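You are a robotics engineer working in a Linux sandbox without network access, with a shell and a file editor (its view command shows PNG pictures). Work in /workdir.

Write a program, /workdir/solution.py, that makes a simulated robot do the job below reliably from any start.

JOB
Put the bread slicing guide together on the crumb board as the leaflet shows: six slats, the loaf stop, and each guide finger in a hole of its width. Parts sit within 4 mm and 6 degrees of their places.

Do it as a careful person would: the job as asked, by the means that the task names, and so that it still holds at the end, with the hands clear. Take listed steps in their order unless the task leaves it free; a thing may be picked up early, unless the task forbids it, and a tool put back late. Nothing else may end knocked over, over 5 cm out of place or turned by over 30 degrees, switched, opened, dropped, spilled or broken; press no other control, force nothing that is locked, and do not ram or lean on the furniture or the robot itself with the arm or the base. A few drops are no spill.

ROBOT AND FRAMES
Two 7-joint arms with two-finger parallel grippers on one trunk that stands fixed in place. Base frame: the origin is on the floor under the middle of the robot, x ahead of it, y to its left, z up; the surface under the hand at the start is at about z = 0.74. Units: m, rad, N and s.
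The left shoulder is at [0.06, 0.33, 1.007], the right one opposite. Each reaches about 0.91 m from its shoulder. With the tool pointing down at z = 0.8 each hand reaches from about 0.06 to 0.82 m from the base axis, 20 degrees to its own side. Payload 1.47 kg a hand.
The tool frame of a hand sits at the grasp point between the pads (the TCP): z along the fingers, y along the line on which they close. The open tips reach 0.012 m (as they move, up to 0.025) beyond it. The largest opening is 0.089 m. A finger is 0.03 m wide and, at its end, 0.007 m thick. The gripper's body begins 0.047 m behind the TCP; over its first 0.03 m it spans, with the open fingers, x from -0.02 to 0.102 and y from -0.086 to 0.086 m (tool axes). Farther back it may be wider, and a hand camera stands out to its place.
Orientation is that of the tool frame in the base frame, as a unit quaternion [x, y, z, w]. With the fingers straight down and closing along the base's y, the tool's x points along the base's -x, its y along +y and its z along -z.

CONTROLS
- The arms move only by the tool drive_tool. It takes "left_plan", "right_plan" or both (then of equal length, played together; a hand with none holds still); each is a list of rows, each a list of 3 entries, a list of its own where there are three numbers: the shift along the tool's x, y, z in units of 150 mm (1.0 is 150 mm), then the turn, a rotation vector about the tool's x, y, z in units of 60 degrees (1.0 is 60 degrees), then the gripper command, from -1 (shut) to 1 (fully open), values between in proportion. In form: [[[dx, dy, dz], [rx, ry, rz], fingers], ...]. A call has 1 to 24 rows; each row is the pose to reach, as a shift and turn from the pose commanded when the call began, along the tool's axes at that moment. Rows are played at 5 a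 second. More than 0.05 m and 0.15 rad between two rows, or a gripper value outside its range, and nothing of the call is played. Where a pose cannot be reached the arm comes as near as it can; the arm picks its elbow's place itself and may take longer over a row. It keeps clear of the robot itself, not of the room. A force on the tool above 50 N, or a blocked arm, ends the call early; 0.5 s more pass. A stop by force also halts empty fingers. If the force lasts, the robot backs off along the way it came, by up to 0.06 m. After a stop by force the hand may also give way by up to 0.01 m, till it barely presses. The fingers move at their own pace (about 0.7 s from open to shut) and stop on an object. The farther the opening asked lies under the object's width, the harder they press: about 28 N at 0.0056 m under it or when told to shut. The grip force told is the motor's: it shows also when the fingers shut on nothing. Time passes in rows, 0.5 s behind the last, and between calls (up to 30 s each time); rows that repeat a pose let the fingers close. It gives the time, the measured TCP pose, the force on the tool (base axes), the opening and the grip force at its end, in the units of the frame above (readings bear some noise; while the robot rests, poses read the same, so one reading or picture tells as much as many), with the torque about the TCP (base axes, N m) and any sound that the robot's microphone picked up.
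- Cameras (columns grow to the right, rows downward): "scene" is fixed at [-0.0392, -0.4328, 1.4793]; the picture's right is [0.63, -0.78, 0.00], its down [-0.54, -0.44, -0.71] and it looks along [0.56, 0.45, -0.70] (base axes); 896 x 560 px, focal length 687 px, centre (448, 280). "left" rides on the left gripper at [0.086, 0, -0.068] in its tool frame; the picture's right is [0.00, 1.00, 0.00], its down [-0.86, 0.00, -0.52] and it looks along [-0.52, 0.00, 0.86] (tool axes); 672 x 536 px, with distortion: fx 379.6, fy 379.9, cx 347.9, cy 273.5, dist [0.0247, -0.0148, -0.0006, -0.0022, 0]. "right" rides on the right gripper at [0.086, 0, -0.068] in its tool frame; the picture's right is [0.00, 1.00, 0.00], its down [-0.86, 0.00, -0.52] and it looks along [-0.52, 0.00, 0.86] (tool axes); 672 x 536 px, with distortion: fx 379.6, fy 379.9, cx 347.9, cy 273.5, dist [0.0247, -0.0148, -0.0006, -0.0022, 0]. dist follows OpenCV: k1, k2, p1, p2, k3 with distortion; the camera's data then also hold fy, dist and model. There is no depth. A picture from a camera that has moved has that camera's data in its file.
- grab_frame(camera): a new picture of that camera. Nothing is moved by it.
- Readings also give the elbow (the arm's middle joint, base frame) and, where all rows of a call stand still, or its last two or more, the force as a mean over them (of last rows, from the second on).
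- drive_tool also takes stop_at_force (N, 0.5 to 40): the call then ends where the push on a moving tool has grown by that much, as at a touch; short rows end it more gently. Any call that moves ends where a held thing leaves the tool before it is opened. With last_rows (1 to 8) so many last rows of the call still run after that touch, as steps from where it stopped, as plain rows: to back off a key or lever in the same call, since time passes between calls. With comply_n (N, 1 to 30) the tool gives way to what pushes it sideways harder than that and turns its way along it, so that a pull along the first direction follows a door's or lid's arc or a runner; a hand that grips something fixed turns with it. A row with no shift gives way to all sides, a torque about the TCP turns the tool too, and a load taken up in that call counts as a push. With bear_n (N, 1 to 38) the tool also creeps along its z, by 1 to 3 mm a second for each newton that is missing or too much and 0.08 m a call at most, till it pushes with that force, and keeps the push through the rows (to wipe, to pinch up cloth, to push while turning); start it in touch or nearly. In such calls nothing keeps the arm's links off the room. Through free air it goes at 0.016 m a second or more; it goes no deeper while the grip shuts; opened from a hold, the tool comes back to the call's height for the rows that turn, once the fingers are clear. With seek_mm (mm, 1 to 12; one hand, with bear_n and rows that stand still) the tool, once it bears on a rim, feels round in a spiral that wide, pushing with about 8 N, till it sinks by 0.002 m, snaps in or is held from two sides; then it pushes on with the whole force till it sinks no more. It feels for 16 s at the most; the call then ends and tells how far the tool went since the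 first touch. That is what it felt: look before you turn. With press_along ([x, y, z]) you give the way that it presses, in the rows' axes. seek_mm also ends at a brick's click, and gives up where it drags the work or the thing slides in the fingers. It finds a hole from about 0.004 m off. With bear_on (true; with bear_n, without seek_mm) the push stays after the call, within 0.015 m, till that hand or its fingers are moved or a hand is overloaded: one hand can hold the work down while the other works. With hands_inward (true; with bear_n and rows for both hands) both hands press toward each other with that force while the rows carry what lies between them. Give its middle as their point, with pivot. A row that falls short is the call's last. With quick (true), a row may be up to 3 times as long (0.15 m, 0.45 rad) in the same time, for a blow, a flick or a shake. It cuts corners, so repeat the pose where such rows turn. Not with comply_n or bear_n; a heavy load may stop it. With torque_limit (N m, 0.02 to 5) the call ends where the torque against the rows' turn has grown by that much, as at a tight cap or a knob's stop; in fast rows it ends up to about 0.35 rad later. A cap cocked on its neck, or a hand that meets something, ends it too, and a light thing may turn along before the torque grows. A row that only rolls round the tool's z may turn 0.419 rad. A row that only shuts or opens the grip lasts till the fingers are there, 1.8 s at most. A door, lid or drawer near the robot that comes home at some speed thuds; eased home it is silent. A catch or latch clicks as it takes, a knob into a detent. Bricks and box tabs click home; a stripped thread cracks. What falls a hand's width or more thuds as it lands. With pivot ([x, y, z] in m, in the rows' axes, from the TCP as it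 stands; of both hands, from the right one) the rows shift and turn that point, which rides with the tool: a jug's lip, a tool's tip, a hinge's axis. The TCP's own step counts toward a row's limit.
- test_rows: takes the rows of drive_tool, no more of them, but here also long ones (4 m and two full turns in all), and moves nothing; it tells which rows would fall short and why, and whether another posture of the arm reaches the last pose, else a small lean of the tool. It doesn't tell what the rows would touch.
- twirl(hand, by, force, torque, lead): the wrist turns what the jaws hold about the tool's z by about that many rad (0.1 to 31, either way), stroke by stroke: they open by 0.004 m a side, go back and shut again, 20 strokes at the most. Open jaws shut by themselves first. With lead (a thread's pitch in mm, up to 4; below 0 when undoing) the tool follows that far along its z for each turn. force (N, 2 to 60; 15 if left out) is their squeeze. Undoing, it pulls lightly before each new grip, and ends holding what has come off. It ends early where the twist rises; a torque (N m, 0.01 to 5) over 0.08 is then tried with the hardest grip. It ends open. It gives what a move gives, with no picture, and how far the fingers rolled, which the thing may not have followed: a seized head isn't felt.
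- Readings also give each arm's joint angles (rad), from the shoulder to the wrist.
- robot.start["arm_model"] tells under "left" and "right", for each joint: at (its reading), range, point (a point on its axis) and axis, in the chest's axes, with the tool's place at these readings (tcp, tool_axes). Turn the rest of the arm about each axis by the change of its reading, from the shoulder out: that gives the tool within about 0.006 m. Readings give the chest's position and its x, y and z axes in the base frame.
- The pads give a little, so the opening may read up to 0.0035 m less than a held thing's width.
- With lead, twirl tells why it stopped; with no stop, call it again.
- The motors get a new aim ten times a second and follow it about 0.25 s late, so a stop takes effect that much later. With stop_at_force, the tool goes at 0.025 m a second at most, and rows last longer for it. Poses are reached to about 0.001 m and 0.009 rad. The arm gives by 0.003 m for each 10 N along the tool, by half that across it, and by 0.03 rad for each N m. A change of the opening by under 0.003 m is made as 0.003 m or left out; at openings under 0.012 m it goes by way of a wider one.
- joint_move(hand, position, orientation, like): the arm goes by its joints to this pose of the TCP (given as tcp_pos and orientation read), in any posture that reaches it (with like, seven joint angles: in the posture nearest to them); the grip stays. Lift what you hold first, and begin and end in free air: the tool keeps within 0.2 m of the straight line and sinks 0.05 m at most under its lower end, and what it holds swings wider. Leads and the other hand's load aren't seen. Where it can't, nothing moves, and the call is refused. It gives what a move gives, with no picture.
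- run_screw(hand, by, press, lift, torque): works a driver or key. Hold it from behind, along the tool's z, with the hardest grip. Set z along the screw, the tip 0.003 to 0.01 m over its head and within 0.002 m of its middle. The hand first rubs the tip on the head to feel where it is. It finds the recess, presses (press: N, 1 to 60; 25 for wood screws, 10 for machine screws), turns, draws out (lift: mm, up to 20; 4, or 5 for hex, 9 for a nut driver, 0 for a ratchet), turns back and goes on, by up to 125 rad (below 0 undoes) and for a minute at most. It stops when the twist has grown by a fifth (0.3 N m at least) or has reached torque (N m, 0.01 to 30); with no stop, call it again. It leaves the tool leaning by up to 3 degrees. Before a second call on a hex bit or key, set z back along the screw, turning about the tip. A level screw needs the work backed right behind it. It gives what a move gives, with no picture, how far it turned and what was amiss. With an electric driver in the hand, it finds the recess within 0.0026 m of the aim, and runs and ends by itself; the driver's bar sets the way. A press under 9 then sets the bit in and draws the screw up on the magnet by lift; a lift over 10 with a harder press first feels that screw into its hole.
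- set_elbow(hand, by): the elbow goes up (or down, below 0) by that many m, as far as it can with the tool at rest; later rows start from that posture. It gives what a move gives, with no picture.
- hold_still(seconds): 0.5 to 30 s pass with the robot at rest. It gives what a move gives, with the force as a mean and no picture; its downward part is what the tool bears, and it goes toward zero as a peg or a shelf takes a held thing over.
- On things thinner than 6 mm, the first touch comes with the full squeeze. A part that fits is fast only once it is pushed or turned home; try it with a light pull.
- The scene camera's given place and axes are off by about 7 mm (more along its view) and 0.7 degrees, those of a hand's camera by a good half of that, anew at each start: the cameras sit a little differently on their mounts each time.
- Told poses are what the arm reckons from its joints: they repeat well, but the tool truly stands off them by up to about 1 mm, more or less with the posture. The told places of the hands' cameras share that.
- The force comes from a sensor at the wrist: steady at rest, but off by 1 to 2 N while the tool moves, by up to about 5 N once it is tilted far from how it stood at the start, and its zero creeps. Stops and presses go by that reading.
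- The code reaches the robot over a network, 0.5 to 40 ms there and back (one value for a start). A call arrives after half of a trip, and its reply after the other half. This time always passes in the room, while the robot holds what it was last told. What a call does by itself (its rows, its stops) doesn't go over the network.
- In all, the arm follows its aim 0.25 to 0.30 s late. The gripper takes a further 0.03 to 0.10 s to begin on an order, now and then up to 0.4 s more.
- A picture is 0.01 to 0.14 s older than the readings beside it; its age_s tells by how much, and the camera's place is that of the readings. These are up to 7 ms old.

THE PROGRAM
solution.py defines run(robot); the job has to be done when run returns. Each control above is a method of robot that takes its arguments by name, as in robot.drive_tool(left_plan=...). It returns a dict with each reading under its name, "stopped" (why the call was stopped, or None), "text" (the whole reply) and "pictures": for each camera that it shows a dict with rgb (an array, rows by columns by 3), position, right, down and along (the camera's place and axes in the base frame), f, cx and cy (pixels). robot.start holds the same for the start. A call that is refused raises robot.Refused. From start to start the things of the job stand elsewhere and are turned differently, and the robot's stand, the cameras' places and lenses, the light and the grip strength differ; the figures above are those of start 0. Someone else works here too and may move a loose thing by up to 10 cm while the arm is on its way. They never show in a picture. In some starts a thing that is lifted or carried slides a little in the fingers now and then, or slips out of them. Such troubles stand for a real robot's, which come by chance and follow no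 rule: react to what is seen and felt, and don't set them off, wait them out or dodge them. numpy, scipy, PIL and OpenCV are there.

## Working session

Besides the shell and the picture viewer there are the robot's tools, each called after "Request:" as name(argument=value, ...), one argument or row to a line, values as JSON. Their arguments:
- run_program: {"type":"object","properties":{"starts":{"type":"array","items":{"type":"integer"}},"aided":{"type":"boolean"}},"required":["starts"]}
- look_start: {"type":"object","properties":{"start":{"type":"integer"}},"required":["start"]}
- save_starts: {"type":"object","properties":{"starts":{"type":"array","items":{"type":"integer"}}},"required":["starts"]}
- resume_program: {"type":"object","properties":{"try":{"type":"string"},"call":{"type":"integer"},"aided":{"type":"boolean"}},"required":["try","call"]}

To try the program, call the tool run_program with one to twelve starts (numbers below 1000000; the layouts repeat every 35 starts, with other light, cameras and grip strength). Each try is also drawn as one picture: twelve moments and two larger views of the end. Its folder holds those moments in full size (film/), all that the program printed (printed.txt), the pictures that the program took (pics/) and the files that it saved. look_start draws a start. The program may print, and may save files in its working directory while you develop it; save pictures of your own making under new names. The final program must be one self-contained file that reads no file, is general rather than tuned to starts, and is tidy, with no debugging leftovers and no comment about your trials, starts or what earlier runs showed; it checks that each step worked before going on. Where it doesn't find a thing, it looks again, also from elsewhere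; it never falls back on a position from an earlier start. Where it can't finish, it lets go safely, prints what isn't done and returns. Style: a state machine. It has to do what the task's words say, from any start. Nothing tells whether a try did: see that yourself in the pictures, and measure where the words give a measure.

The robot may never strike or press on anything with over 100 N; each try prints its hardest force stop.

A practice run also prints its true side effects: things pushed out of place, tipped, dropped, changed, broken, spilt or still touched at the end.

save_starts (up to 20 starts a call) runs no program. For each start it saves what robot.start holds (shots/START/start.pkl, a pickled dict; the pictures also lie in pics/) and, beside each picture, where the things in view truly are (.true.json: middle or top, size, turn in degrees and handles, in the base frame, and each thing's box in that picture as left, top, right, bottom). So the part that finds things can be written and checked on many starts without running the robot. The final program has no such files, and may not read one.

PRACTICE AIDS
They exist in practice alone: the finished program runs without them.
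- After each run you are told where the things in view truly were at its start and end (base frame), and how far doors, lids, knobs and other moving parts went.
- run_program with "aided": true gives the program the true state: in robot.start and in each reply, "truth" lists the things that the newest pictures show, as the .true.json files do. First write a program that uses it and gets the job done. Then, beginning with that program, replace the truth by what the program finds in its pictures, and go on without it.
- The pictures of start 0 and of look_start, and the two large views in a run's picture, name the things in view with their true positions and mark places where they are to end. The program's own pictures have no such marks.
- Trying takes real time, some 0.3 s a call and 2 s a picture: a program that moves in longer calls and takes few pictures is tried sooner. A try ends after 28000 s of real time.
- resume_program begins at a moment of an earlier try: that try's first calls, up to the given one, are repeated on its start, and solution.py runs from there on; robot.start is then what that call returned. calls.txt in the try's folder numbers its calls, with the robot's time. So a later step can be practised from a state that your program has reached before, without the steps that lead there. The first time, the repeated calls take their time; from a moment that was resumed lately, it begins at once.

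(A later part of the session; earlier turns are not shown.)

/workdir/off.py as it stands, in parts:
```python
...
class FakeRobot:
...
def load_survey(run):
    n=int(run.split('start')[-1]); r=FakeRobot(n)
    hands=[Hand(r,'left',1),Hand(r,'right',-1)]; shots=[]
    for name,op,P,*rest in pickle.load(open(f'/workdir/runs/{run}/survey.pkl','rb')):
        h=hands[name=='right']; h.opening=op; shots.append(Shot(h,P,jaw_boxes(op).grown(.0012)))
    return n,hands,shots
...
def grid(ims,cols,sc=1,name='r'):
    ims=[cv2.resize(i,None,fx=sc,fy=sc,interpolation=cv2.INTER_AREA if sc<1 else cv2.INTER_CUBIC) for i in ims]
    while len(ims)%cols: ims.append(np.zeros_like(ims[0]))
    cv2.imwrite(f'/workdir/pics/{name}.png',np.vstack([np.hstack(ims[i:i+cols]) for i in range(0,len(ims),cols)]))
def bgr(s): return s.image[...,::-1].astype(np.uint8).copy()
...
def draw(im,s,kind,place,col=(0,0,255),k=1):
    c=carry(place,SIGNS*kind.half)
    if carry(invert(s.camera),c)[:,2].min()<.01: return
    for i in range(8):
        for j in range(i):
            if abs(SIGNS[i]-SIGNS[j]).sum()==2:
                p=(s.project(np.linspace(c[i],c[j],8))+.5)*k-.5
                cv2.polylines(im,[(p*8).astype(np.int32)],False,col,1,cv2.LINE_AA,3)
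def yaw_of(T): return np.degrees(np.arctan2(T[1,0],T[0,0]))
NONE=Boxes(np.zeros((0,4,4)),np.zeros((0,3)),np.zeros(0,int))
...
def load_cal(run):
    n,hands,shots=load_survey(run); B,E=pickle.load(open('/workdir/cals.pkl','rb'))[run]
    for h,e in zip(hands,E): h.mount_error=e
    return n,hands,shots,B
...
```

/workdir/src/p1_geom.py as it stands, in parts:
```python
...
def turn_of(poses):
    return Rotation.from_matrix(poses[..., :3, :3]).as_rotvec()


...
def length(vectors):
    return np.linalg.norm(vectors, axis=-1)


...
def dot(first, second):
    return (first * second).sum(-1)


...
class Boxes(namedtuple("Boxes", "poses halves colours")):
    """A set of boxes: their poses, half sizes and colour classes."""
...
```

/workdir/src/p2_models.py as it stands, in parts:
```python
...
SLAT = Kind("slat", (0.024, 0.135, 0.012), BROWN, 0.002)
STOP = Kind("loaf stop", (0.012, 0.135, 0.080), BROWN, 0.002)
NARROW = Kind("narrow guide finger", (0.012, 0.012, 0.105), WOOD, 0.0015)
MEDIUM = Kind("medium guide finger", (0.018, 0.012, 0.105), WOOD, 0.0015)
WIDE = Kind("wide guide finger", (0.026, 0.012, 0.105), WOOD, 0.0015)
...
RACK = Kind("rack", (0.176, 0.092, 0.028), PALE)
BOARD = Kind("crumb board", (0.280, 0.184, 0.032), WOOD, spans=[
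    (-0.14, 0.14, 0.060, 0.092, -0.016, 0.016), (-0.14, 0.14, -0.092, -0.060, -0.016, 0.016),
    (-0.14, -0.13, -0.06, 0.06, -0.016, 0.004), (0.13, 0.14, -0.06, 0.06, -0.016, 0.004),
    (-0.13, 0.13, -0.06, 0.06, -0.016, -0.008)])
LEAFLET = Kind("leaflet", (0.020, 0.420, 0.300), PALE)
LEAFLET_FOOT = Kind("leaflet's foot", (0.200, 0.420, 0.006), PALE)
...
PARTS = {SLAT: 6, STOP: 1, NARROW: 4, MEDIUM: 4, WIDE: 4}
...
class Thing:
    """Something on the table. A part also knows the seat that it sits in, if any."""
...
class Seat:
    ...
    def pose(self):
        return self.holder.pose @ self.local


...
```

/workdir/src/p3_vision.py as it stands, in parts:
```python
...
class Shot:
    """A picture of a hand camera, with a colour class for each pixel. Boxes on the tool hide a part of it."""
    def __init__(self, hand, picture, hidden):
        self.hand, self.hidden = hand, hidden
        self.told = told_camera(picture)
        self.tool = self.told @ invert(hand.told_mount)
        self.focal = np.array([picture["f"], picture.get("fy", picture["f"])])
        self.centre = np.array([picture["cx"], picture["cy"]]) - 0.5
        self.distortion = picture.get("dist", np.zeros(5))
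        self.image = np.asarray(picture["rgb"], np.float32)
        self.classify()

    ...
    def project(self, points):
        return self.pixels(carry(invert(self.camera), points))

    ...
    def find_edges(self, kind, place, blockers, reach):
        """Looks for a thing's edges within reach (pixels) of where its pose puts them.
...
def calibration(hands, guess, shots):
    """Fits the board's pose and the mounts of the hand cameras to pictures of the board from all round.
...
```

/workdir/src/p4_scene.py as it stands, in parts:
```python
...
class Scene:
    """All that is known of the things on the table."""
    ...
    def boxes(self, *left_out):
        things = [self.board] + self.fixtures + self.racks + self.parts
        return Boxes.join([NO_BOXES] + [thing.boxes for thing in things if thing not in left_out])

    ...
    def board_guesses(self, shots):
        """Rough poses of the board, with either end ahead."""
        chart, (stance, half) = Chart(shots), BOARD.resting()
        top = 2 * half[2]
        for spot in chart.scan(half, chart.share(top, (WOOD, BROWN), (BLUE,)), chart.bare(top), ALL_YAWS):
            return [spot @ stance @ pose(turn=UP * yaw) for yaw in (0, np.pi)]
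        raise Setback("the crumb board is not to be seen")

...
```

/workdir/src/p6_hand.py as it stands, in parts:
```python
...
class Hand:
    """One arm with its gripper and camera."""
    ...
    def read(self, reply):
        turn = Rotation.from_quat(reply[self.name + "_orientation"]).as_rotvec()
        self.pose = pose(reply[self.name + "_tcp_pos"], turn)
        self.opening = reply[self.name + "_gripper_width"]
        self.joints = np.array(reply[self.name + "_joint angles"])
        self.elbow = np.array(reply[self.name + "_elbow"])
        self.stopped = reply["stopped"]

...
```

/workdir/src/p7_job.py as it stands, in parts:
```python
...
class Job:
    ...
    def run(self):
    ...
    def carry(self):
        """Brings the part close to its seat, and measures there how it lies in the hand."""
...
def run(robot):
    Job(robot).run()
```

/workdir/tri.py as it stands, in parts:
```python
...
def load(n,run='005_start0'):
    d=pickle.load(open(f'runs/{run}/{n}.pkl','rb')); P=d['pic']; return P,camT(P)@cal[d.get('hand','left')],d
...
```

```bash
cd /workdir && grep -n "" runs/008_start1/dev.txt | sed -n 1,200p | cut -c1-220
```

```text
1:[2 7s] start (0.0) 
2:[20 29s] survey (0.4) 
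3:[35 63s] calibrate (2.8) 
4:[35 63s] locate (4.8) board [644.42 172.67 755.77   0.04   0.03 -85.95] parts 19
5:[37 77s] choose (0.5) left slat at [0.477, 0.026, 0.746] -> step 2 [-88.   0.] lean 0 cost 0.50 open 0.054000000000000006 grasp [ 0.    0.   22.42] skew 0
6:[39 82s]   measure slat [ 0.17  0.02 -0.    0.   -0.   -0.02] support 1.00 of 58
7:[41 85s] approach (0.1) 
8:[50 94s] grip (0.0) width 24.0 joints off [-0.08  0.    0.08  0.   -0.06  0.    0.04]
9:[53 100s]   measure slat [ 0.27  0.62  0.68 -0.3  -0.04 -0.04] support 0.83 of 34
10:[53 100s]   measure crumb board [ 0.28  0.21 -0.15  0.01  0.03 -0.01] support 1.00 of 294
11:[53 100s] carry (0.7) 
12:[55 102s]   measure crumb board [ 0.17  0.16 -0.28  0.01 -0.01 -0.01] support 1.00 of 119
13:[58 105s] align (0.1) 
14:[59 107s]   stopped: stopped in row 2 (left hand): the force on the tool changed by as much as was asked; the commanded pose now lies on the row's line, as far along as th
15:[59 107s]   feel: off goal [ 0.31 -0.04  4.07] force [-0.6 -0.4  0.7] width 24.0
16:[59 107s] insert (0.0) 
17:[62 110s] release (0.1) 
18:[62 110s] choose (0.4) left slat at [0.568, -0.105, 0.746] -> step 2 [-49.   0.] lean 10 cost 1.01 open 0.054000000000000006 grasp [-0.   -4.33 24.64] skew 0
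19:[66 116s]   measure slat [ 0.12  0.46  0.19 -0.02 -0.    0.2 ] support 0.91 of 53
20:[68 120s] approach (0.1) 
21:[77 128s] grip (0.0) width 24.0 joints off [-0.09  0.    0.12  0.    0.07 -0.01  0.07]
22:[80 134s]   measure slat [ 0.24  0.49  0.88 -0.47 -0.03 -0.17] support 0.91 of 32
23:[80 134s]   measure crumb board [-0.31 -0.04 -0.05 -0.03  0.02  0.03] support 1.00 of 329
24:[80 134s] carry (0.7) 
25:[83 137s]   measure crumb board [-0.02 -0.03  0.18 -0.   -0.04 -0.02] support 0.99 of 176
26:[86 140s] align (0.1) 
27:[87 142s]   stopped: stopped in row 2 (left hand): the force on the tool changed by as much as was asked; the commanded pose now lies on the row's line, as far along as th
28:[87 142s]   feel: off goal [0.84 0.27 4.62] force [ 2.2 -0.7  0.4] width 24.0
29:[87 142s] insert (0.0) 
30:[90 145s] release (0.0) 
31:[90 145s] choose (0.5) left slat at [0.458, 0.4, 0.746] -> step 2 [-10.   0.] lean 10 cost 0.98 open 0.04400000000000001 grasp [-0.   -4.33 24.64] skew 0
32:[94 151s]   measure slat [-0.19  0.27  0.04 -0.   -0.   -0.4 ] support 0.91 of 53
33:[96 154s] approach (0.1) 
34:[105 163s] grip (0.0) width 24.0 joints off [ 0.37  0.02 -0.36 -0.01  0.38  0.02 -0.08]
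35:[108 169s]   measure slat [ 0.26  0.63  0.19  0.15 -0.04  0.06] support 0.95 of 41
36:[108 169s]   measure crumb board [ 0.06 -0.32  0.07 -0.02  0.03  0.05] support 1.00 of 348
37:[108 169s] carry (0.7) 
38:[111 172s]   measure crumb board [ 0.05  0.2   0.06  0.03 -0.    0.  ] support 0.99 of 193
39:[114 175s] align (0.1) 
40:[115 177s]   stopped: stopped in row 2 (left hand): the force on the tool changed by as much as was asked; the commanded pose now lies on the row's line, as far along as th
41:[115 177s]   feel: off goal [ 0.11 -0.12  4.28] force [-0.8  0.1  1. ] width 24.0
42:[115 177s] insert (0.0) 
43:[118 180s] release (0.0) 
44:[118 180s] choose (0.2) left slat at [0.477, 0.178, 0.746] -> step 2 [29.  0.] lean 10 cost 0.99 open 0.054000000000000006 grasp [-0.   -4.33 24.64] skew 0
45:[122 185s]   measure slat [-0.11  0.05  0.03 -0.    0.   -0.05] support 0.90 of 52
46:[124 188s] approach (0.1) 
47:[128 192s] grip (0.0) width 24.0 joints off [ 0.14  0.   -0.13 -0.01  0.36  0.01 -0.04]
48:[131 196s]   measure slat [ 0.31  0.79  0.29 -0.21 -0.03 -0.05] support 1.00 of 35
49:[131 196s]   measure crumb board [-0.14 -0.1   0.13 -0.02  0.02  0.02] support 1.00 of 349
50:[131 196s] carry (0.7) 
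51:[134 200s]   measure crumb board [ 0.22  0.18  0.04  0.02  0.07 -0.03] support 0.99 of 189
52:[137 203s] align (0.1) 
53:[138 204s]   stopped: stopped in row 2 (left hand): the force on the tool changed by as much as was asked; the commanded pose now lies on the row's line, as far along as th
54:[138 204s]   feel: off goal [ 0.45 -0.12  4.27] force [-0.2 -0.1  0.6] width 24.0
55:[138 204s] insert (0.0) 
56:[141 207s] release (0.1) 
57:[141 207s] choose (0.1) left slat at [0.542, 0.404, 0.746] -> step 2 [68.  0.] lean 10 cost 0.99 open 0.04400000000000001 grasp [-0.   -4.33 24.64] skew 0
58:[145 213s]   measure slat [ 0.01 -0.05  0.04  0.    0.    0.12] support 0.91 of 53
59:[147 216s] approach (0.1) 
60:[156 225s] grip (0.0) width 24.0 joints off [ 0.19  0.01 -0.2  -0.01  0.41  0.02 -0.08]
61:[159 231s]   measure slat [ 0.28  0.34 -0.04 -0.21 -0.03  0.04] support 0.98 of 42
62:[159 231s]   measure crumb board [ 0.01 -0.21 -0.13  0.01  0.01  0.03] support 1.00 of 308
63:[159 231s] carry (0.7) 
64:[162 234s]   measure crumb board [-0.25  0.13  0.29 -0.01  0.07 -0.02] support 1.00 of 167
65:[165 237s] align (0.1) 
66:[166 239s]   stopped: stopped in row 2 (left hand): the force on the tool changed by as much as was asked; the commanded pose now lies on the row's line, as far along as th
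67:[166 239s]   feel: off goal [ 0.48 -0.56  4.03] force [-0.8 -0.3  0.1] width 24.0
68:[166 239s] insert (0.0) 
69:[169 242s] release (0.0) 
70:[170 245s] choose (0.1) right slat at [0.554, -0.219, 0.746] -> step 2 [107.   0.] lean 10 cost 1.01 open 0.054000000000000006 grasp [-0.   -4.33 24.64] skew 0
71:[172 248s]   measure slat [ 0.35 -0.1   0.08  0.01 -0.   -0.52] support 0.68 of 34
72:[174 251s] approach (0.1) 
73:[183 261s] grip (0.0) width 24.0 joints off [-0.26  0.01  0.24 -0.01 -0.31  0.02  0.15]
74:[186 265s]   measure slat [-0.13 -0.3  -0.33 -0.17  0.01  0.17] support 0.98 of 44
75:[186 265s]   measure crumb board [-0.05 -0.27  0.1   0.01 -0.03  0.05] support 0.99 of 233
76:[186 265s] carry (0.7) 
77:[189 269s]   measure crumb board [-0.25 -0.08 -0.16 -0.02  0.02 -0.01] support 1.00 of 76
78:[192 271s] align (0.1) 
79:[193 273s]   stopped: stopped in row 2 (right hand): the force on the tool changed by as much as was asked; the commanded pose now lies on the row's line, as far along as t
80:[193 273s]   feel: off goal [0.29 0.06 4.53] force [-0.4 -0.3  0.5] width 24.0
81:[193 273s] insert (0.0) 
82:[196 276s] release (0.1) 
83:[197 280s] choose (0.5) left loaf stop at [0.803, 0.082, 0.78] -> step 3 [-119.    0.] lean 20 cost 1.12 open 0.03200000000000001 grasp [-0.   -0.08 42.55] skew 10
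84:[201 286s]   measure loaf stop [-0.25  0.07  0.03  0.02 -0.02  0.05] support 1.00 of 62
85:[203 289s] approach (0.1) 
86:[206 293s] grip (0.0) width 12.0 joints off [ 0.15  0.03 -0.35 -0.03  0.67  0.07 -0.12]
87:[209 298s]   measure loaf stop [ 0.32  0.19  0.08 -0.   -0.01 -0.01] support 0.55 of 11
88:[209 298s]   measure loaf stop [ 0.3  -0.3   0.84 -0.77 -0.01 -0.03] support 0.55 of 11
89:[211 299s]   measure loaf stop [ 0.28  0.18  0.04  0.   -0.01 -0.03] support 0.70 of 14
90:[211 299s]   measure loaf stop [ 0.26 -0.03  0.24 -0.36 -0.01 -0.04] support 0.65 of 13
91:[213 301s]   measure loaf stop [ 0.13  0.17  0.08 -0.   -0.    0.03] support 0.35 of 7
92:[213 301s]   measure loaf stop [ 0.08 -0.36  1.32 -0.76 -0.    0.02] support 0.35 of 7
93:[215 302s]   measure loaf stop [ 0.28  0.18  0.01 -0.02 -0.01 -0.01] support 0.75 of 15
94:[215 302s]   measure loaf stop [ 0.27 -0.2   0.37 -0.66 -0.01 -0.04] support 0.70 of 14
95:[217 305s]   measure loaf stop [ 0.29  0.36  0.03 -0.02 -0.01  0.01] support 0.75 of 15
96:[217 305s]   measure loaf stop [ 0.26  0.69  0.21 -0.75 -0.01 -0.03] support 0.70 of 14
97:[217 305s] carry RAISED Setback('the loaf stop cannot be made out in the hand')
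98:[220 310s] recover (0.0) 
99:[238 332s] survey (0.4) 
100:[238 332s] locate RAISED Setback('not found: narrow guide finger, medium guide finger, wide guide finger')
101:[239 336s] recover (0.0) 
102:[257 358s] survey (0.4) 
103:[257 358s] locate (3.6) board [644.29 172.6  755.91   0.     0.03 -85.89] parts 18
104:[257 358s] choose (1.3) left loaf stop at [0.803, 0.082, 0.78] -> step 3 [-119.    0.] lean 20 cost 0.00 open None grasp [-0.   -0.08 42.55]
105:[259 365s]   measure loaf stop [ 0.25  0.18  0.01  0.01 -0.01 -0.05] support 0.55 of 11
106:[259 365s]   measure loaf stop [ 0.25  0.09 -0.14 -0.18 -0.01 -0.05] support 0.55 of 11
107:[261 366s]   measure loaf stop [ 0.24  0.13 -0.12 -0.05 -0.01 -0.04] support 0.75 of 15
108:[261 366s]   measure loaf stop [ 0.25 -0.06 -0.24 -0.44 -0.01 -0.05] support 0.75 of 15
109:[263 368s]   measure loaf stop [-0.    0.14  0.01  0.01  0.   -0.  ] support 0.30 of 6
110:[263 368s]   measure loaf stop [-0.    0.15  0.01  0.02  0.   -0.  ] support 0.30 of 6
111:[265 369s]   measure loaf stop [ 0.25  0.13 -0.06 -0.02 -0.01 -0.04] support 0.70 of 14
112:[265 369s]   measure loaf stop [ 0.26  0.02 -0.08 -0.24 -0.01 -0.05] support 0.75 of 15
113:[267 371s]   measure loaf stop [ 0.24  0.12 -0.07 -0.03 -0.01 -0.04] support 0.65 of 13
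114:[267 371s]   measure loaf stop [ 0.26 -0.23  0.21 -0.62 -0.01 -0.04] support 0.70 of 14
115:[267 371s] carry RAISED Setback('the loaf stop cannot be made out in the hand')
116:[269 375s] recover (0.0) 
117:[287 396s] survey (0.4) 
118:[287 396s] locate RAISED Setback('not found: medium guide finger')
119:[288 400s] recover (0.0) 
120:[306 422s] survey (0.4) 
121:[306 422s] locate RAISED Setback('not found: narrow guide finger, medium guide finger, wide guide finger')
122:[307 426s] recover (0.0) 
123:[325 447s] survey (0.4) 
124:[325 447s] locate RAISED Setback('not found: narrow guide finger, medium guide finger')
125:[327 452s] recover (0.0) 
126:[345 472s] survey (0.4) 
127:[345 472s] locate RAISED Setback('not found: narrow guide finger, medium guide finger, wide guide finger')
128:[346 476s] recover (0.0) 
129:[364 498s] survey (0.4) 
130:[364 498s] locate (3.4) board [644.36 172.46 755.74   0.08  -0.04 -85.89] parts 18
131:[364 498s] choose (1.2) left loaf stop at [0.803, 0.082, 0.78] -> step 3 [-119.    0.] lean 20 cost 0.00 open None grasp [-0.   -0.08 42.55]
132:[366 505s]   measure loaf stop [ 0.23 -0.04 -0.01 -0.01 -0.01 -0.06] support 0.45 of 9
133:[366 505s]   measure loaf stop [ 0.25 -0.17 -0.13 -0.24 -0.01 -0.05] support 0.55 of 11
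134:[368 506s]   measure loaf stop [ 0.23 -0.05 -0.07 -0.03 -0.01 -0.06] support 0.60 of 12
135:[368 506s]   measure loaf stop [ 0.23 -0.11 -0.18 -0.16 -0.01 -0.06] support 0.60 of 12
136:[370 508s]   measure loaf stop [-0.    0.11  0.01  0.01  0.   -0.  ] support 0.30 of 6
137:[370 508s]   measure loaf stop [-0.    0.12  0.01  0.02  0.   -0.  ] support 0.30 of 6
138:[372 510s]   measure loaf stop [ 0.23 -0.04 -0.05 -0.02 -0.01 -0.05] support 0.60 of 12
139:[372 510s]   measure loaf stop [ 0.23 -0.1  -0.1  -0.14 -0.01 -0.06] support 0.60 of 12
140:[374 513s]   measure loaf stop [ 0.22 -0.03 -0.07 -0.03 -0.01 -0.06] support 0.60 of 12
141:[374 513s]   measure loaf stop [ 0.23 -0.11 -0.16 -0.18 -0.01 -0.06] support 0.60 of 12
142:[374 513s] carry RAISED Setback('the loaf stop cannot be made out in the hand')
143:[376 517s] recover (0.0) 
144:[394 538s] survey (0.4) 
145:[394 538s] locate RAISED Setback('not found: medium guide finger')
146:[394 538s] give_up (0.0) 
```

```bash
cd /workdir && sed -n 70,400p runs/008_start0/dev.txt | grep -v "stopped:" | grep -v -E "^\[[0-9]+ [0-9]+s\] (approach|carry|align|insert|release) \(" | cut -c1-170; ls runs/008_start1/pics | head -8; cat runs/008_start1/calls.txt | head -8 | cut -c1-200
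```

```text
[211 321s] grip (0.0) width 24.0 joints off [-1.    0.13  0.98 -0.02 -0.46  0.06  0.25]
[214 325s]   measure slat [-0.05 -0.03 -0.02 -0.05  0.   -0.04] support 0.85 of 33
[214 325s]   measure crumb board [ 1.01 -0.03 -1.08 -0.09 -0.11 -0.05] support 0.97 of 325
[216 328s]   measure crumb board [ 0.01  0.2  -0.86 -0.07 -0.06  0.02] support 1.00 of 131
[220 332s]   feel: off goal [-0.05  0.57  4.43] force [-0.5  0.   1. ] width 24.0
[225 342s] choose (0.1) right slat at [0.733, -0.17, 0.746] -> step 2 [107.   0.] lean 10 cost 1.02 open 0.054000000000000006 grasp [-0.   -4.33 24.64] skew 0
[229 348s]   measure slat [-0.39  0.02 -0.08 -0.01 -0.   -0.02] support 0.79 of 46
[240 360s] grip (0.0) width 24.0 joints off [-0.05  0.    0.08  0.    0.11 -0.01  0.04]
[243 364s]   measure slat [ 0.08 -0.07  0.02 -0.22 -0.01 -0.13] support 1.00 of 44
[243 364s]   measure crumb board [-0.79 -0.04 -0.26  0.    0.   -0.  ] support 1.00 of 248
[246 367s]   measure crumb board [-0.27  0.   -0.55  0.    0.02  0.03] support 1.00 of 80
[250 372s]   feel: off goal [0.07 0.25 4.48] force [-0.1  0.1  0.7] width 24.0
[254 379s] choose (0.4) left loaf stop at [0.639, 0.063, 0.78] -> step 3 [-119.    0.] lean 0 cost 0.12 open 0.03200000000000001 grasp [ 0.    0.   38.92] skew 0
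[258 384s]   measure loaf stop [ 0.39  0.22 -0.14  0.01 -0.    0.1 ] support 1.00 of 60
[266 394s] grip (0.0) width 12.0 joints off [-0.06  0.    0.08 -0.   -0.07  0.    0.04]
[269 398s]   measure loaf stop [ 0.15  0.11 -0.06  0.15  0.02 -0.05] support 0.93 of 26
[269 398s]   measure crumb board [-0.2   1.49 -0.49  0.08  0.01 -0.01] support 1.00 of 364
[272 402s]   measure crumb board [-0.32 -0.05 -0.65  0.06  0.01 -0.01] support 1.00 of 246
[276 407s]   feel: off goal [-0.06 -0.63  6.14] force [-0.6  0.4  1.7] width 12.0
[281 418s] choose (2.7) right wide guide finger at [0.533, -0.234, 0.798] -> step 4 [-18.  80.] lean 0 cost 0.16 open 0.032 grasp [ 0.   -0.   51.42] skew 0
[285 424s]   measure rack [-0.7  -0.04 -0.26  0.   -0.02  0.07] support 1.00 of 80
[285 424s]   measure wide guide finger [-0.08 -0.03 -0.03  0.02 -0.   -0.05] support 0.98 of 43
[296 437s] grip (0.0) width 12.0 joints off [-0.01  0.    0.01 -0.    0.    0.    0.  ]
[299 442s]   measure wide guide finger [-0.3  -0.11 -0.4  -0.04  0.19 -0.  ] support 1.00 of 28
[299 442s]   measure crumb board [ 1.01 -1.3  -0.37  0.05 -0.06 -0.02] support 0.99 of 346
[302 446s]   measure crumb board [-0.18  0.04 -0.17  0.05 -0.07  0.02] support 0.97 of 185
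[306 450s]   feel: off goal [-0.54  0.32  3.1 ] force [-1.9 -0.6  5.2] width 12.0
[309 453s] choose (1.1) right wide guide finger at [0.535, -0.295, 0.798] -> step 4 [12. 80.] lean 0 cost 0.27 open 0.032 grasp [ 6.   -0.   51.42] skew 0
[314 461s]   measure rack [ 0.3  -0.28 -0.03 -0.01  0.03  0.07] support 1.00 of 76
[314 461s]   measure wide guide finger [ 0.09  0.17 -0.05  0.01  0.   -0.11] support 0.96 of 48
[325 474s] grip (0.0) width 12.0 joints off [ 0.12 -0.   -0.12  0.    0.03 -0.   -0.02]
[329 484s]   measure wide guide finger [ 0.67  0.12  0.16  0.06 -0.2  -0.01] support 1.00 of 28
[329 484s]   measure crumb board [ 0.72 -0.5  -0.16 -0.02 -0.06 -0.02] support 0.99 of 309
[332 487s]   measure crumb board [-0.41  0.44 -0.17  0.02 -0.05  0.03] support 1.00 of 183
[336 492s]   feel: off goal [0.18 0.38 3.98] force [-0.1  0.5  0.9] width 12.0
[341 503s] choose (1.9) left medium guide finger at [0.486, 0.338, 0.798] -> step 4 [-44.  80.] lean 0 cost 0.34 open 0.032 grasp [-8.    0.   51.42] skew 0
[345 510s]   measure rack [-0.31  0.72 -0.51  0.01  0.03 -0.03] support 1.00 of 78
[345 510s]   measure medium guide finger [ 0.03 -0.09 -0.03 -0.02  0.    0.06] support 0.95 of 37
[356 523s] grip (0.0) width 12.0 joints off [ 0.26  0.   -0.26 -0.   -0.    0.    0.01]
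[359 528s]   measure medium guide finger [ 0.29  0.08 -0.6   0.02 -0.36 -0.  ] support 1.00 of 22
[359 528s]   measure crumb board [-1.73  1.19 -0.37  0.05  0.02  0.03] support 0.94 of 336
[362 532s]   measure crumb board [ 0.1  -0.05 -0.31  0.06  0.05 -0.01] support 1.00 of 273
[366 537s]   feel: off goal [ 0.22 -0.07  3.4 ] force [-0.4 -0.3  0.3] width 12.0
[369 539s] choose (0.7) left medium guide finger at [0.543, 0.396, 0.798] -> step 4 [-66.  80.] lean 0 cost 0.34 open 0.032 grasp [-8.   -0.   51.42] skew 0
[374 551s]   measure rack [ 0.69 -0.36 -0.42 -0.01 -0.03  0.02] support 1.00 of 86
[374 551s]   measure medium guide finger [ 0.04  0.03 -0.03  0.01  0.01 -0.03] support 0.95 of 37
[385 564s] grip (0.0) width 12.0 joints off [ 0.2   0.   -0.21 -0.    0.05  0.   -0.03]
[388 569s]   measure medium guide finger [ 0.12 -0.06 -0.05  0.01 -0.19 -0.01] support 1.00 of 28
[388 569s]   measure crumb board [ 0.65 -0.09 -0.45  0.05 -0.06  0.04] support 0.95 of 184
[391 573s]   measure crumb board [-0.07 -0.31 -0.22  0.02 -0.02 -0.11] support 0.94 of 73
[395 578s]   feel: off goal [-0.19 -0.14  3.12] force [-0.4  0.   0.4] width 12.0
[398 580s] choose (1.0) left narrow guide finger at [0.484, 0.278, 0.798] -> step 4 [-85.  80.] lean 0 cost 0.51 open 0.032 grasp [-10.    -0.    58.42] skew 0
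[402 586s]   measure rack [-0.75 -0.42 -0.35  0.03  0.05  0.03] support 1.00 of 94
[402 586s]   measure narrow guide finger [ 0.05  0.02 -0.03  0.   -0.02  0.05] support 1.00 of 38
[413 598s] grip (0.0) width 12.0 joints off [ 0.16 -0.   -0.16  0.   -0.02 -0.    0.01]
[416 602s]   measure narrow guide finger [-1.05 -0.3   0.04 -0.13  0.43 -0.02] support 0.97 of 29
[416 602s]   measure crumb board [ 0.46 -0.18 -0.18  0.03 -0.03  0.07] support 0.92 of 137
[419 605s]   measure crumb board [-0.35  0.08 -0.23  0.03 -0.03 -0.1 ] support 0.96 of 67
[423 610s]   feel: off goal [ 0.23 -0.39  4.02] force [-0.3  0.   0.3] width 12.0
[426 613s] choose (0.6) left narrow guide finger at [0.541, 0.276, 0.798] -> step 4 [-101.   80.] lean 0 cost 0.51 open 0.032 grasp [-10.     0.    58.42] skew 0
[430 619s]   measure rack [ 0.07  0.88 -0.48 -0.01  0.03 -0.01] support 1.00 of 97
[430 619s]   measure narrow guide finger [ 0.07 -0.04 -0.01  0.05  0.01 -0.04] support 1.00 of 33
[441 632s] grip (0.0) width 12.0 joints off [ 0.16  0.   -0.16  0.    0.03 -0.   -0.02]
[444 637s]   measure narrow guide finger [ 0.26 -0.02  0.35 -0.01 -0.01 -0.  ] support 1.00 of 22
[444 637s]   measure crumb board [-0.73  0.88 -0.33  0.07 -0.    0.18] support 0.89 of 247
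[447 640s]   measure crumb board [ 0.05 -0.26 -0.35  0.08  0.03 -0.06] support 1.00 of 186
[451 645s]   feel: off goal [ 0.35 -0.56  3.7 ] force [-0.4  0.1  0.3] width 12.0
[454 647s] choose (2.0) left wide guide finger at [0.487, 0.398, 0.798] -> step 5 [-18. -80.] lean 0 cost 0.14 open 0.032 grasp [ 0.   -0.   51.42] skew 0
[458 655s]   measure rack [ 0.01 -0.02 -0.23  0.01  0.01  0.01] support 1.00 of 54
[458 655s]   measure wide guide finger [ 0.03 -0.1  -0.03  0.01 -0.   -0.02] support 0.94 of 47
[468 667s] grip (0.0) width 12.0 joints off [ 0.31  0.   -0.31 -0.   -0.    0.    0.  ]
[471 672s]   measure wide guide finger [-0.16 -0.13 -0.28 -0.03  0.07 -0.01] support 1.00 of 28
[471 672s]   measure crumb board [ 0.97 -0.86 -0.61 -0.06 -0.06 -0.06] support 0.99 of 275
[474 676s]   measure crumb board [-0.13  0.21 -0.34 -0.02 -0.    0.08] support 0.98 of 98
[478 681s]   feel: off goal [-0.16 -0.19  3.52] force [-0.8  0.1  0.1] width 12.0
[481 683s] choose (0.3) left wide guide finger at [0.541, 0.336, 0.798] -> step 5 [ 12. -80.] lean 0 cost 0.25 open 0.032 grasp [ 6.   -0.   51.42] skew 0
[485 689s]   measure rack [-0.16  0.02 -0.55 -0.01  0.02 -0.04] support 1.00 of 106
[485 689s]   measure wide guide finger [ 0.08 -0.18  0.01  0.02  0.01 -0.03] support 0.96 of 48
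[496 702s] grip (0.0) width 12.0 joints off [-0.01 -0.    0.01  0.   -0.   -0.    0.  ]
[499 707s]   measure wide guide finger [ 0.32  0.2   0.71  0.04  0.1  -0.02] support 1.00 of 28
[499 707s]   measure crumb board [-0.57  0.15 -0.14 -0.01  0.02 -0.03] support 1.00 of 215
[502 711s]   measure crumb board [ 0.05  0.13 -0.3  -0.02  0.05  0.01] support 0.99 of 130
[506 716s]   feel: off goal [0.02 0.12 3.17] force [-0.2  0.   0.1] width 12.0
[511 726s] choose (0.3) right medium guide finger at [0.588, -0.173, 0.798] -> step 5 [-44. -80.] lean 0 cost 0.34 open 0.032 grasp [-8.   -0.   51.42] skew 0
[515 732s]   measure rack [-0.44  0.03  0.07  0.    0.   -0.1 ] support 1.00 of 93
[515 732s]   measure medium guide finger [-0.06  0.26 -0.03 -0.01  0.   -0.07] support 0.92 of 36
[526 745s] grip (0.0) width 12.0 joints off [-0.24  0.01  0.27 -0.   -0.12  0.    0.08]
[529 750s]   measure medium guide finger [ 0.18 -0.05 -0.55 -0.08  0.03  0.  ] support 0.93 of 26
[529 750s]   measure crumb board [ 0.6  -0.98 -0.41 -0.05 -0.04 -0.06] support 0.93 of 185
[532 754s]   measure crumb board [ 0.11  0.47 -0.31 -0.03 -0.02  0.07] support 0.97 of 68
[536 758s]   feel: off goal [-0.18  0.46  3.81] force [-0.5  0.2  0.8] width 12.0
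[539 761s] choose (0.2) right medium guide finger at [0.591, -0.294, 0.798] -> step 5 [-66. -80.] lean 0 cost 0.32 open 0.032 grasp [-8.   -0.   51.42] skew 0
[543 767s]   measure rack [ 0.33 -0.04 -0.16  0.    0.05  0.03] support 1.00 of 99
[543 767s]   measure medium guide finger [ 0.05  0.09 -0.04  0.    0.   -0.04] support 0.92 of 36
[554 779s] grip (0.0) width 12.0 joints off [-0.25  0.01  0.28  0.   -0.11  0.    0.07]
[557 784s]   measure medium guide finger [-0.4  -0.08 -0.05 -0.05  0.21 -0.  ] support 0.93 of 26
[557 784s]   measure crumb board [ 0.28 -0.35 -0.35 -0.04 -0.02 -0.16] support 0.91 of 136
[560 787s]   measure crumb board [-0.37  0.18 -0.23 -0.02 -0.01  0.16] support 1.00 of 68
[564 792s]   feel: off goal [ 0.13 -0.19  3.67] force [-0.7 -0.1  0.4] width 12.0
[567 795s] choose (0.4) right narrow guide finger at [0.59, -0.233, 0.798] -> step 5 [-85. -80.] lean 0 cost 0.51 open 0.032 grasp [-10.     0.    58.42] skew 0
[571 801s]   measure rack [ 0.15 -0.17 -0.14  0.01  0.05 -0.02] support 1.00 of 102
[571 801s]   measure narrow guide finger [-0.06  0.28 -0.07  0.   -0.01 -0.03] support 0.97 of 37
[582 813s] grip (0.0) width 12.0 joints off [-0.29  0.01  0.32 -0.   -0.12  0.    0.08]
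[586 823s]   measure narrow guide finger [ 0.99  0.01  0.79  0.02 -0.32  0.  ] support 1.00 of 22
[586 823s]   measure crumb board [ 0.6  -0.64 -0.34 -0.03 -0.   -0.03] support 0.96 of 236
[589 827s]   measure crumb board [-0.03  0.46 -0.31 -0.03 -0.02  0.01] support 1.00 of 105
[593 832s]   feel: off goal [-0.37  0.59  3.91] force [ 0.1 -0.1  0.4] width 12.0
[596 834s] choose (0.2) right narrow guide finger at [0.533, -0.174, 0.798] -> step 5 [-101.  -80.] lean 0 cost 0.51 open 0.032 grasp [-10.    -0.    58.42] skew 0
[600 840s]   measure rack [-0.38  0.37  0.01 -0.   -0.   -0.  ] support 1.00 of 106
[600 840s]   measure narrow guide finger [ 0.22 -0.08 -0.11  0.01  0.03  0.02] support 0.95 of 36
[611 852s] grip (0.0) width 12.0 joints off [-0.1   0.    0.1  -0.   -0.02  0.    0.02]
[614 857s]   measure narrow guide finger [-0.83 -0.15 -0.07  0.    0.53 -0.01] support 1.00 of 30
[614 857s]   measure crumb board [-0.31 -0.07 -0.14 -0.01 -0.01 -0.04] support 0.80 of 73
[617 861s]   measure crumb board [-0.21  0.33 -0.32 -0.03 -0.03  0.06] support 0.95 of 59
[621 866s]   feel: off goal [0.81 0.22 4.64] force [-0.7 -0.2  0.9] width 12.0
[624 868s] choose (0.0) 
[625 871s] inspect (0.0) 
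000_left.json
000_left.png
000_right.json
000_right.png
000_scene.json
000_scene.png
005_left.json
005_left.png
1 3.5 s joint_move
2 7.0 s joint_move
3 7.9 s drive_tool
4 7.9 s grab_frame
5 10.2 s drive_tool
6 10.2 s grab_frame
7 12.8 s drive_tool
8 12.8 s grab_frame
```

```bash
cd /workdir && ls runs/008_start1/pics | grep png | tr '\n' ' '; cat runs/008_start1/pics/005_left.json; python -c "
import pickle
P=pickle.load(open('runs/008_start1/pics.pkl','rb'))
print([(p['n'],p['hand'],p['state']) for p in P])"; du -sh runs; df -h /workdir | tail -1
```

```text
000_left.png 000_right.png 000_scene.png 005_left.png 007_left.png 010_left.png 012_left.png 016_right.png 018_right.png 021_right.png 023_right.png 028_left.png 030_left.png 033_left.png 037_right.png 039_right.png 042_right.png 051_left.png 068_left.png 070_left.png 078_left.png 083_left.png 099_left.png 103_left.png 111_left.png 116_left.png 132_left.png 135_left.png 143_left.png 147_left.png 157_left.png 161_left.png 168_left.png 173_left.png 188_left.png 192_left.png 199_left.png 203_right.png 218_right.png 221_right.png 228_right.png 234_left.png 243_left.png 245_left.png 247_left.png 249_left.png 251_left.png 256_left.png 258_left.png 261_left.png 263_left.png 266_right.png 268_right.png 270_right.png 272_right.png 277_left.png 279_left.png 281_left.png 283_left.png 286_right.png 288_right.png 290_right.png 293_right.png 296_left.png 298_left.png 300_left.png 302_left.png 304_left.png 309_left.png 311_left.png 313_left.png 315_left.png 318_right.png 320_right.png 322_right.png 325_right.png 329_left.png 331_left.png 333_left.png 335_left.png 338_right.png 341_right.png 343_right.png 345_right.png 349_left.png 351_left.png 353_left.png 355_left.png 359_right.png 361_right.png 363_right.png 365_right.png 370_left.png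 372_left.png 374_left.png 377_left.png 380_right.png 382_right.png 384_right.png 386_right.png 390_left.png 392_left.png 394_left.png 397_left.png 400_right.png 402_right.png 404_right.png 406_right.png 409_left.png 411_left.png 413_left.png 416_left.png 418_left.png 422_left.png 424_left.png 426_left.png 428_left.png 431_right.png 433_right.png 435_right.png 437_right.png {"position": [0.4988, 0.4499, 1.1613], "right": [0.2611, -0.9654, -0.0014], "down": [-0.9654, -0.2611, -0.0007], "along": [0.0003, 0.0016, -1.0], "f": 379.6, "cx": 347.9, "cy": 273.5, "fy": 379.9, "dist": [0.0247, -0.0148, -0.0006, -0.0022, 0], "model": "radial", "age_s": 0.035}[(4, 'left', 'survey'), (6, 'left', 'survey'), (8, 'left', 'survey'), (10, 'left', 'survey'), (13, 'right', 'survey'), (15, 'right', 'survey'), (17, 'right', 'survey'), (19, 'right', 'survey'), (22, 'left', 'calibrate'), (24, 'left', 'calibrate'), (26, 'left', 'calibrate'), (29, 'right', 'calibrate'), (31, 'right', 'calibrate'), (33, 'right', 'calibrate'), (39, 'left', 'approach'), (53, 'left', 'carry'), (55, 'left', 'align'), (62, 'left', 'release'), (66, 'left', 'approach'), (80, 'left', 'carry'), (83, 'left', 'align'), (90, 'left', 'release'), (94, 'left', 'approach'), (108, 'left', 'carry'), (111, 'left', 'align'), (118, 'left', 'release'), (122, 'left', 'approach'), (131, 'left', 'carry'), (134, 'left', 'align'), (141, 'left', 'release'), (145, 'left', 'approach'), (159, 'left', 'carry'), (162, 'left', 'align'), (169, 'left', 'release'), (172, 'right', 'approach'), (186, 'right', 'carry'), (189, 'right', 'align'), (196, 'right', 'release'), (201, 'left', 'approach'), (209, 'left', 'carry'), (211, 'left', 'carry'), (213, 'left', 'carry'), (215, 'left', 'carry'), (217, 'left', 'carry'), (222, 'left', 'survey'), (224, 'left',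 'survey'), (226, 'left', 'survey'), (228, 'left', 'survey'), (231, 'right', 'survey'), (233, 'right', 'survey'), (235, 'right', 'survey'), (237, 'right', 'survey'), (241, 'left', 'survey'), (243, 'left', 'survey'), (245, 'left', 'survey'), (247, 'left', 'survey'), (250, 'right', 'survey'), (252, 'right', 'survey'), (254, 'right', 'survey'), (256, 'right', 'survey'), (259, 'left', 'carry'), (261, 'left', 'carry'), (263, 'left', 'carry'), (265, 'left', 'carry'), (267, 'left', 'carry'), (271, 'left', 'survey'), (273, 'left', 'survey'), (275, 'left', 'survey'), (277, 'left', 'survey'), (280, 'right', 'survey'), (282, 'right', 'survey'), (284, 'right', 'survey'), (286, 'right', 'survey'), (290, 'left', 'survey'), (292, 'left', 'survey'), (294, 'left', 'survey'), (296, 'left', 'survey'), (299, 'right', 'survey'), (301, 'right', 'survey'), (303, 'right', 'survey'), (305, 'right', 'survey'), (309, 'left', 'survey'), (311, 'left', 'survey'), (313, 'left', 'survey'), (315, 'left', 'survey'), (318, 'right', 'survey'), (320, 'right', 'survey'), (322, 'right', 'survey'), (324, 'right', 'survey'), (329, 'left', 'survey'), (331, 'left', 'survey'), (333, 'left', 'survey'), (335, 'left', 'survey'), (338, 'right', 'survey'), (340, 'right', 'survey'), (342, 'right', 'survey'), (344, 'right', 'survey'), (348, 'left', 'survey'), (350, 'left', 'survey'), (352, 'left', 'survey'), (354, 'left', 'survey'), (357, 'right', 'survey'), (359, 'right', 'survey'), (361, 'right', 'survey'), (363, 'right', 'survey'), (366, 'left', 'carry'), (368, 'left', 'carry'), (370, 'left', 'carry'), (372, 'left', 'carry'), (374, 'left', 'carry'), (378, 'left', 'survey'), (380, 'left', 'survey'), (382, 'left', 'survey'), (384, 'left', 'survey'), (387, 'right', 'survey'), (389, 'right', 'survey'), (391, 'right', 'survey'),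 (393, 'right', 'survey')]
570M	runs
/dev/vda        252G  2.2G   79G   3% /
```

```bash
cd /workdir && cat >> off.py <<'EOF'

ALLK={k.name:k for k in (SLAT,STOP,NARROW,MEDIUM,WIDE,BOARD,RACK,LEAFLET,LEAFLET_FOOT)}
class Run:
    def __init__(s,run):
        s.dir=f'/workdir/runs/{run}'; s.n=int(run.split('start')[-1].split('_')[0])
        s.P=pickle.load(open(s.dir+'/pics.pkl','rb'))
        s.files=sorted((f for f in glob.glob(s.dir+'/pics/*.png') if '/000_' not in f and 'scene' not in f),key=lambda f:int(f.split('/')[-1].split('_')[0]))[-len(s.P):]
        r=FakeRobot(s.n); s.hands=[Hand(r,'left',1),Hand(r,'right',-1)]
    def idx(s,n): return [i for i,p in enumerate(s.P) if p['n']==n][0]
    def between(s,a,b): return [s.shot(p['n']) for p in s.P if a<=p['n']<=b]
    def rec(s,n): return s.P[s.idx(n)]
    def shot(s,n):
        i=s.idx(n); p=s.P[i]; pic=json.load(open(s.files[i][:-3]+'json')); pic={k:np.array(v) if isinstance(v,list) else v for k,v in pic.items()}
        pic['rgb']=cv2.imread(s.files[i])[...,::-1]
        h=s.hands[p['hand']=='right']; h.told_mount=p['told_mount']; h.mount_error=p['mount_error']; h.opening=p['opening']; h.table_tint=p['tint']; h.table_light=p['light']
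        return Shot(h,pic,Boxes(*p['hidden']))
    def scene(s,n):
        sc=Scene()
        for name,T,step in s.rec(n)['scene']:
            k=ALLK[name]
            if k is BOARD: sc.board.pose=T
            elif k is RACK: sc.racks.append(Thing(k,T))
            elif k in PARTS:
                seat=min((q for q in sc.seats if q.kind is k),key=lambda q:length(q.pose[:3,3]-T[:3,3])) if step else None
                sc.parts.append(Thing(k,T,seat))
            else: sc.fixtures.append(Thing(k,T))
        return sc
def edges_full(s,kind,place,blockers=None,reach=2,k=1.5,im=None):
    if im is None: im=cv2.resize(bgr(s),None,fx=k,fy=k,interpolation=cv2.INTER_CUBIC)
    pts,pix,nrm,found=s.find_edges(kind,place,NONE if blockers is None else blockers,reach)
    for p,q,n,f in zip(s.project(carry(place,pts)),pix,nrm,found):
        a=tuple(((p+.5)*k).astype(int)); b=tuple(((q+.5)*k).astype(int))
        if f: cv2.line(im,a,b,(0,255,255)); cv2.circle(im,b,2,(0,255,0) if abs(dot(p-q,n))<1.2 else (0,255,255),-1)
        else: cv2.circle(im,a,2,(255,0,255),-1)
    return im
EOF
cat > t11.py <<'EOF'
exec(open('/workdir/off.py').read())
R=Run('008_start1'); ims=[]
for n in (209,213):
    s=R.shot(n); sc=R.scene(n); k,T=R.rec(n)['load']
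    ims.append(edges_full(s,ALLK[k],s.tool@T,sc.boxes(),4,1))
R=Run('008_start0')
for n in (269,90):
    s=R.shot(n); sc=R.scene(n); k,T=R.rec(n)['load']
    ims.append(edges_full(s,ALLK[k],s.tool@T,sc.boxes(),4,1))
grid(ims,2)
EOF
python t11.py
```

```text
(no output)
```

View /workdir/pics/r.png

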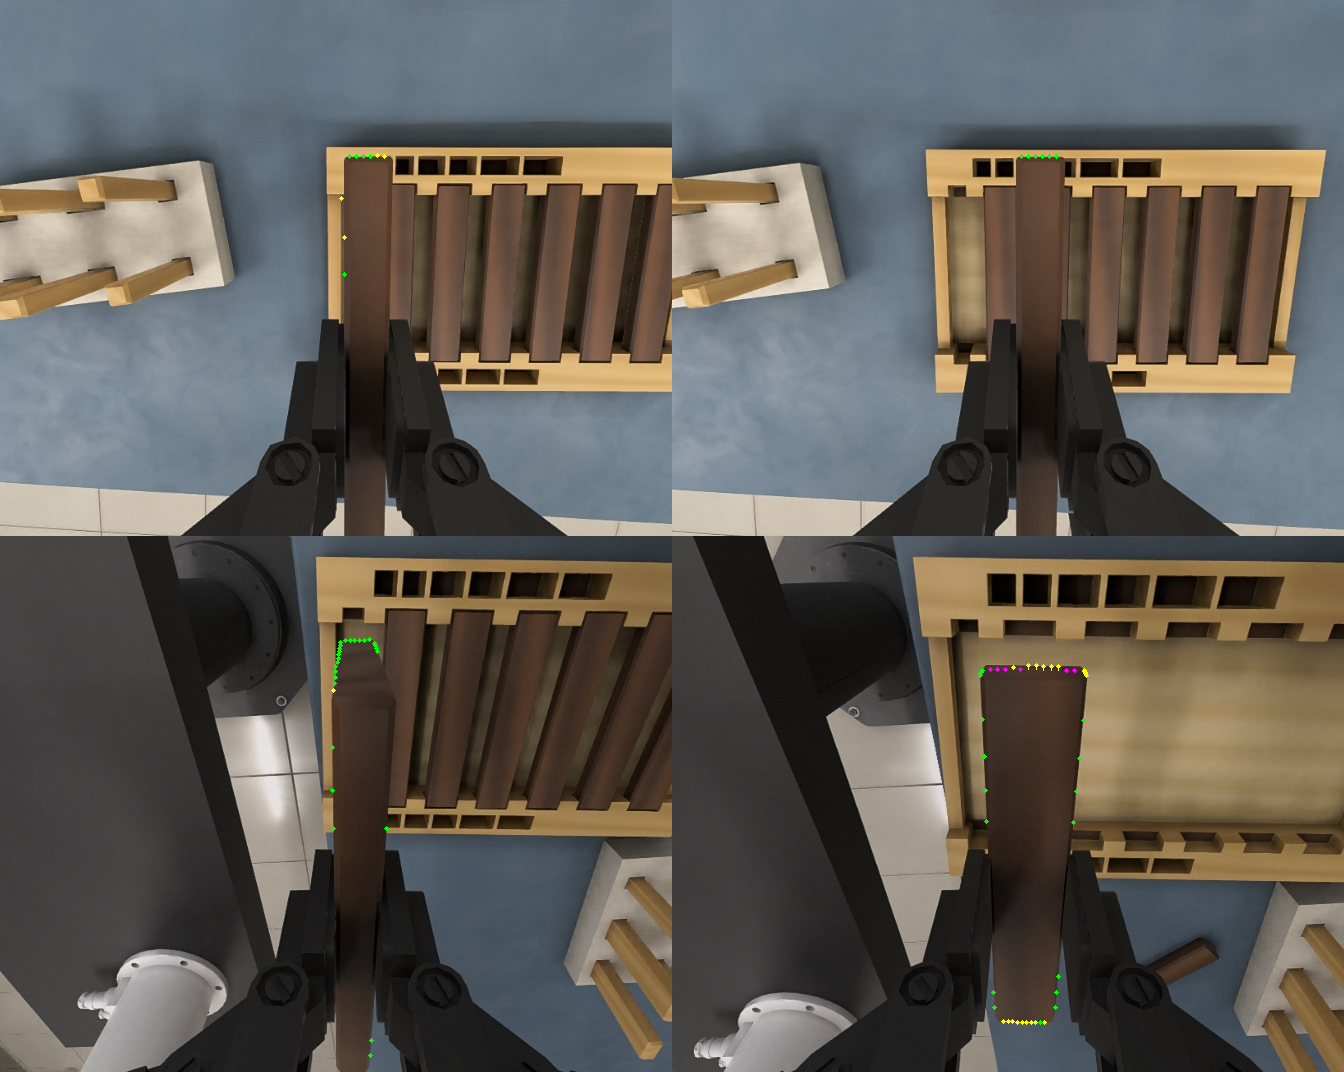

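```bash
cd /workdir && cat > t11.py <<'EOF'
exec(open('/workdir/off.py').read())
R=Run('008_start0'); shots=R.between(0,36); sc=Scene()
print([ (p['n'],p['tint'],p['light']) for p in R.P[:14]])
g=sc.board_guesses(shots[:8]); print(g[0][:3,3],yaw_of(g[0]))
for gg in g:
    fit,err=calibration(R.hands,gg,shots); print(fit.support,fit.count,fit.pose[:3,3],yaw_of(fit.pose),[np.r_[e[:3,3],turn_of(e)]*1e3 for e in err])
ims=[]
for s in shots:
    im=bgr(s); draw(im,s,BOARD,g[0]); ims.append(im)
grid(ims,5,.5)
EOF
python t11.py
```

```text
[(4, array([-0.1453,  0.1282], dtype=float32), np.float32(95.5401)), (6, array([-0.1419,  0.1255], dtype=float32), np.float32(92.559784)), (8, array([-0.1351,  0.121 ], dtype=float32), np.float32(96.84979)), (10, array([-0.1373,  0.1209], dtype=float32), np.float32(89.59636)), (13, array([-0.1502,  0.1176], dtype=float32), np.float32(123.15429)), (15, array([-0.1505,  0.1177], dtype=float32), np.float32(114.227005)), (17, array([-0.1464,  0.1142], dtype=float32), np.float32(111.40843)), (19, array([-0.1443,  0.1132], dtype=float32), np.float32(118.05795)), (23, array([-0.1405,  0.1218], dtype=float32), np.float32(91.509926)), (25, array([-0.1274,  0.1122], dtype=float32), np.float32(90.65672)), (27, array([-0.1269,  0.1153], dtype=float32), np.float32(96.29128)), (30, array([-0.1354,  0.1072], dtype=float32), np.float32(113.97347)), (32, array([-0.1322,  0.1058], dtype=float32), np.float32(110.01971)), (34, array([-0.1483,  0.1162], dtype=float32), np.float32(114.82007))]
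[ 0.428 -0.024  0.756] 176.0
0.5619637750238322 2358 [ 0.4281 -0.0209  0.7557] 175.45819185864877 [array([ -3.3985,   0.4745,  -2.456 ,   0.2454,  -2.1483, -11.1893]), array([-1.2611,  0.5743, -3.4207, -0.0394, -5.5857,  3.9012])]
0.6326223337515684 2521 [ 0.431  -0.0211  0.7557] -4.52909208014792 [array([ -3.4775,   0.4278,  -2.4563,  -0.011 ,  -1.962 , -11.2564]), array([-1.4547,  0.6386, -3.4544,  0.4124, -5.2872,  3.8256])]
```

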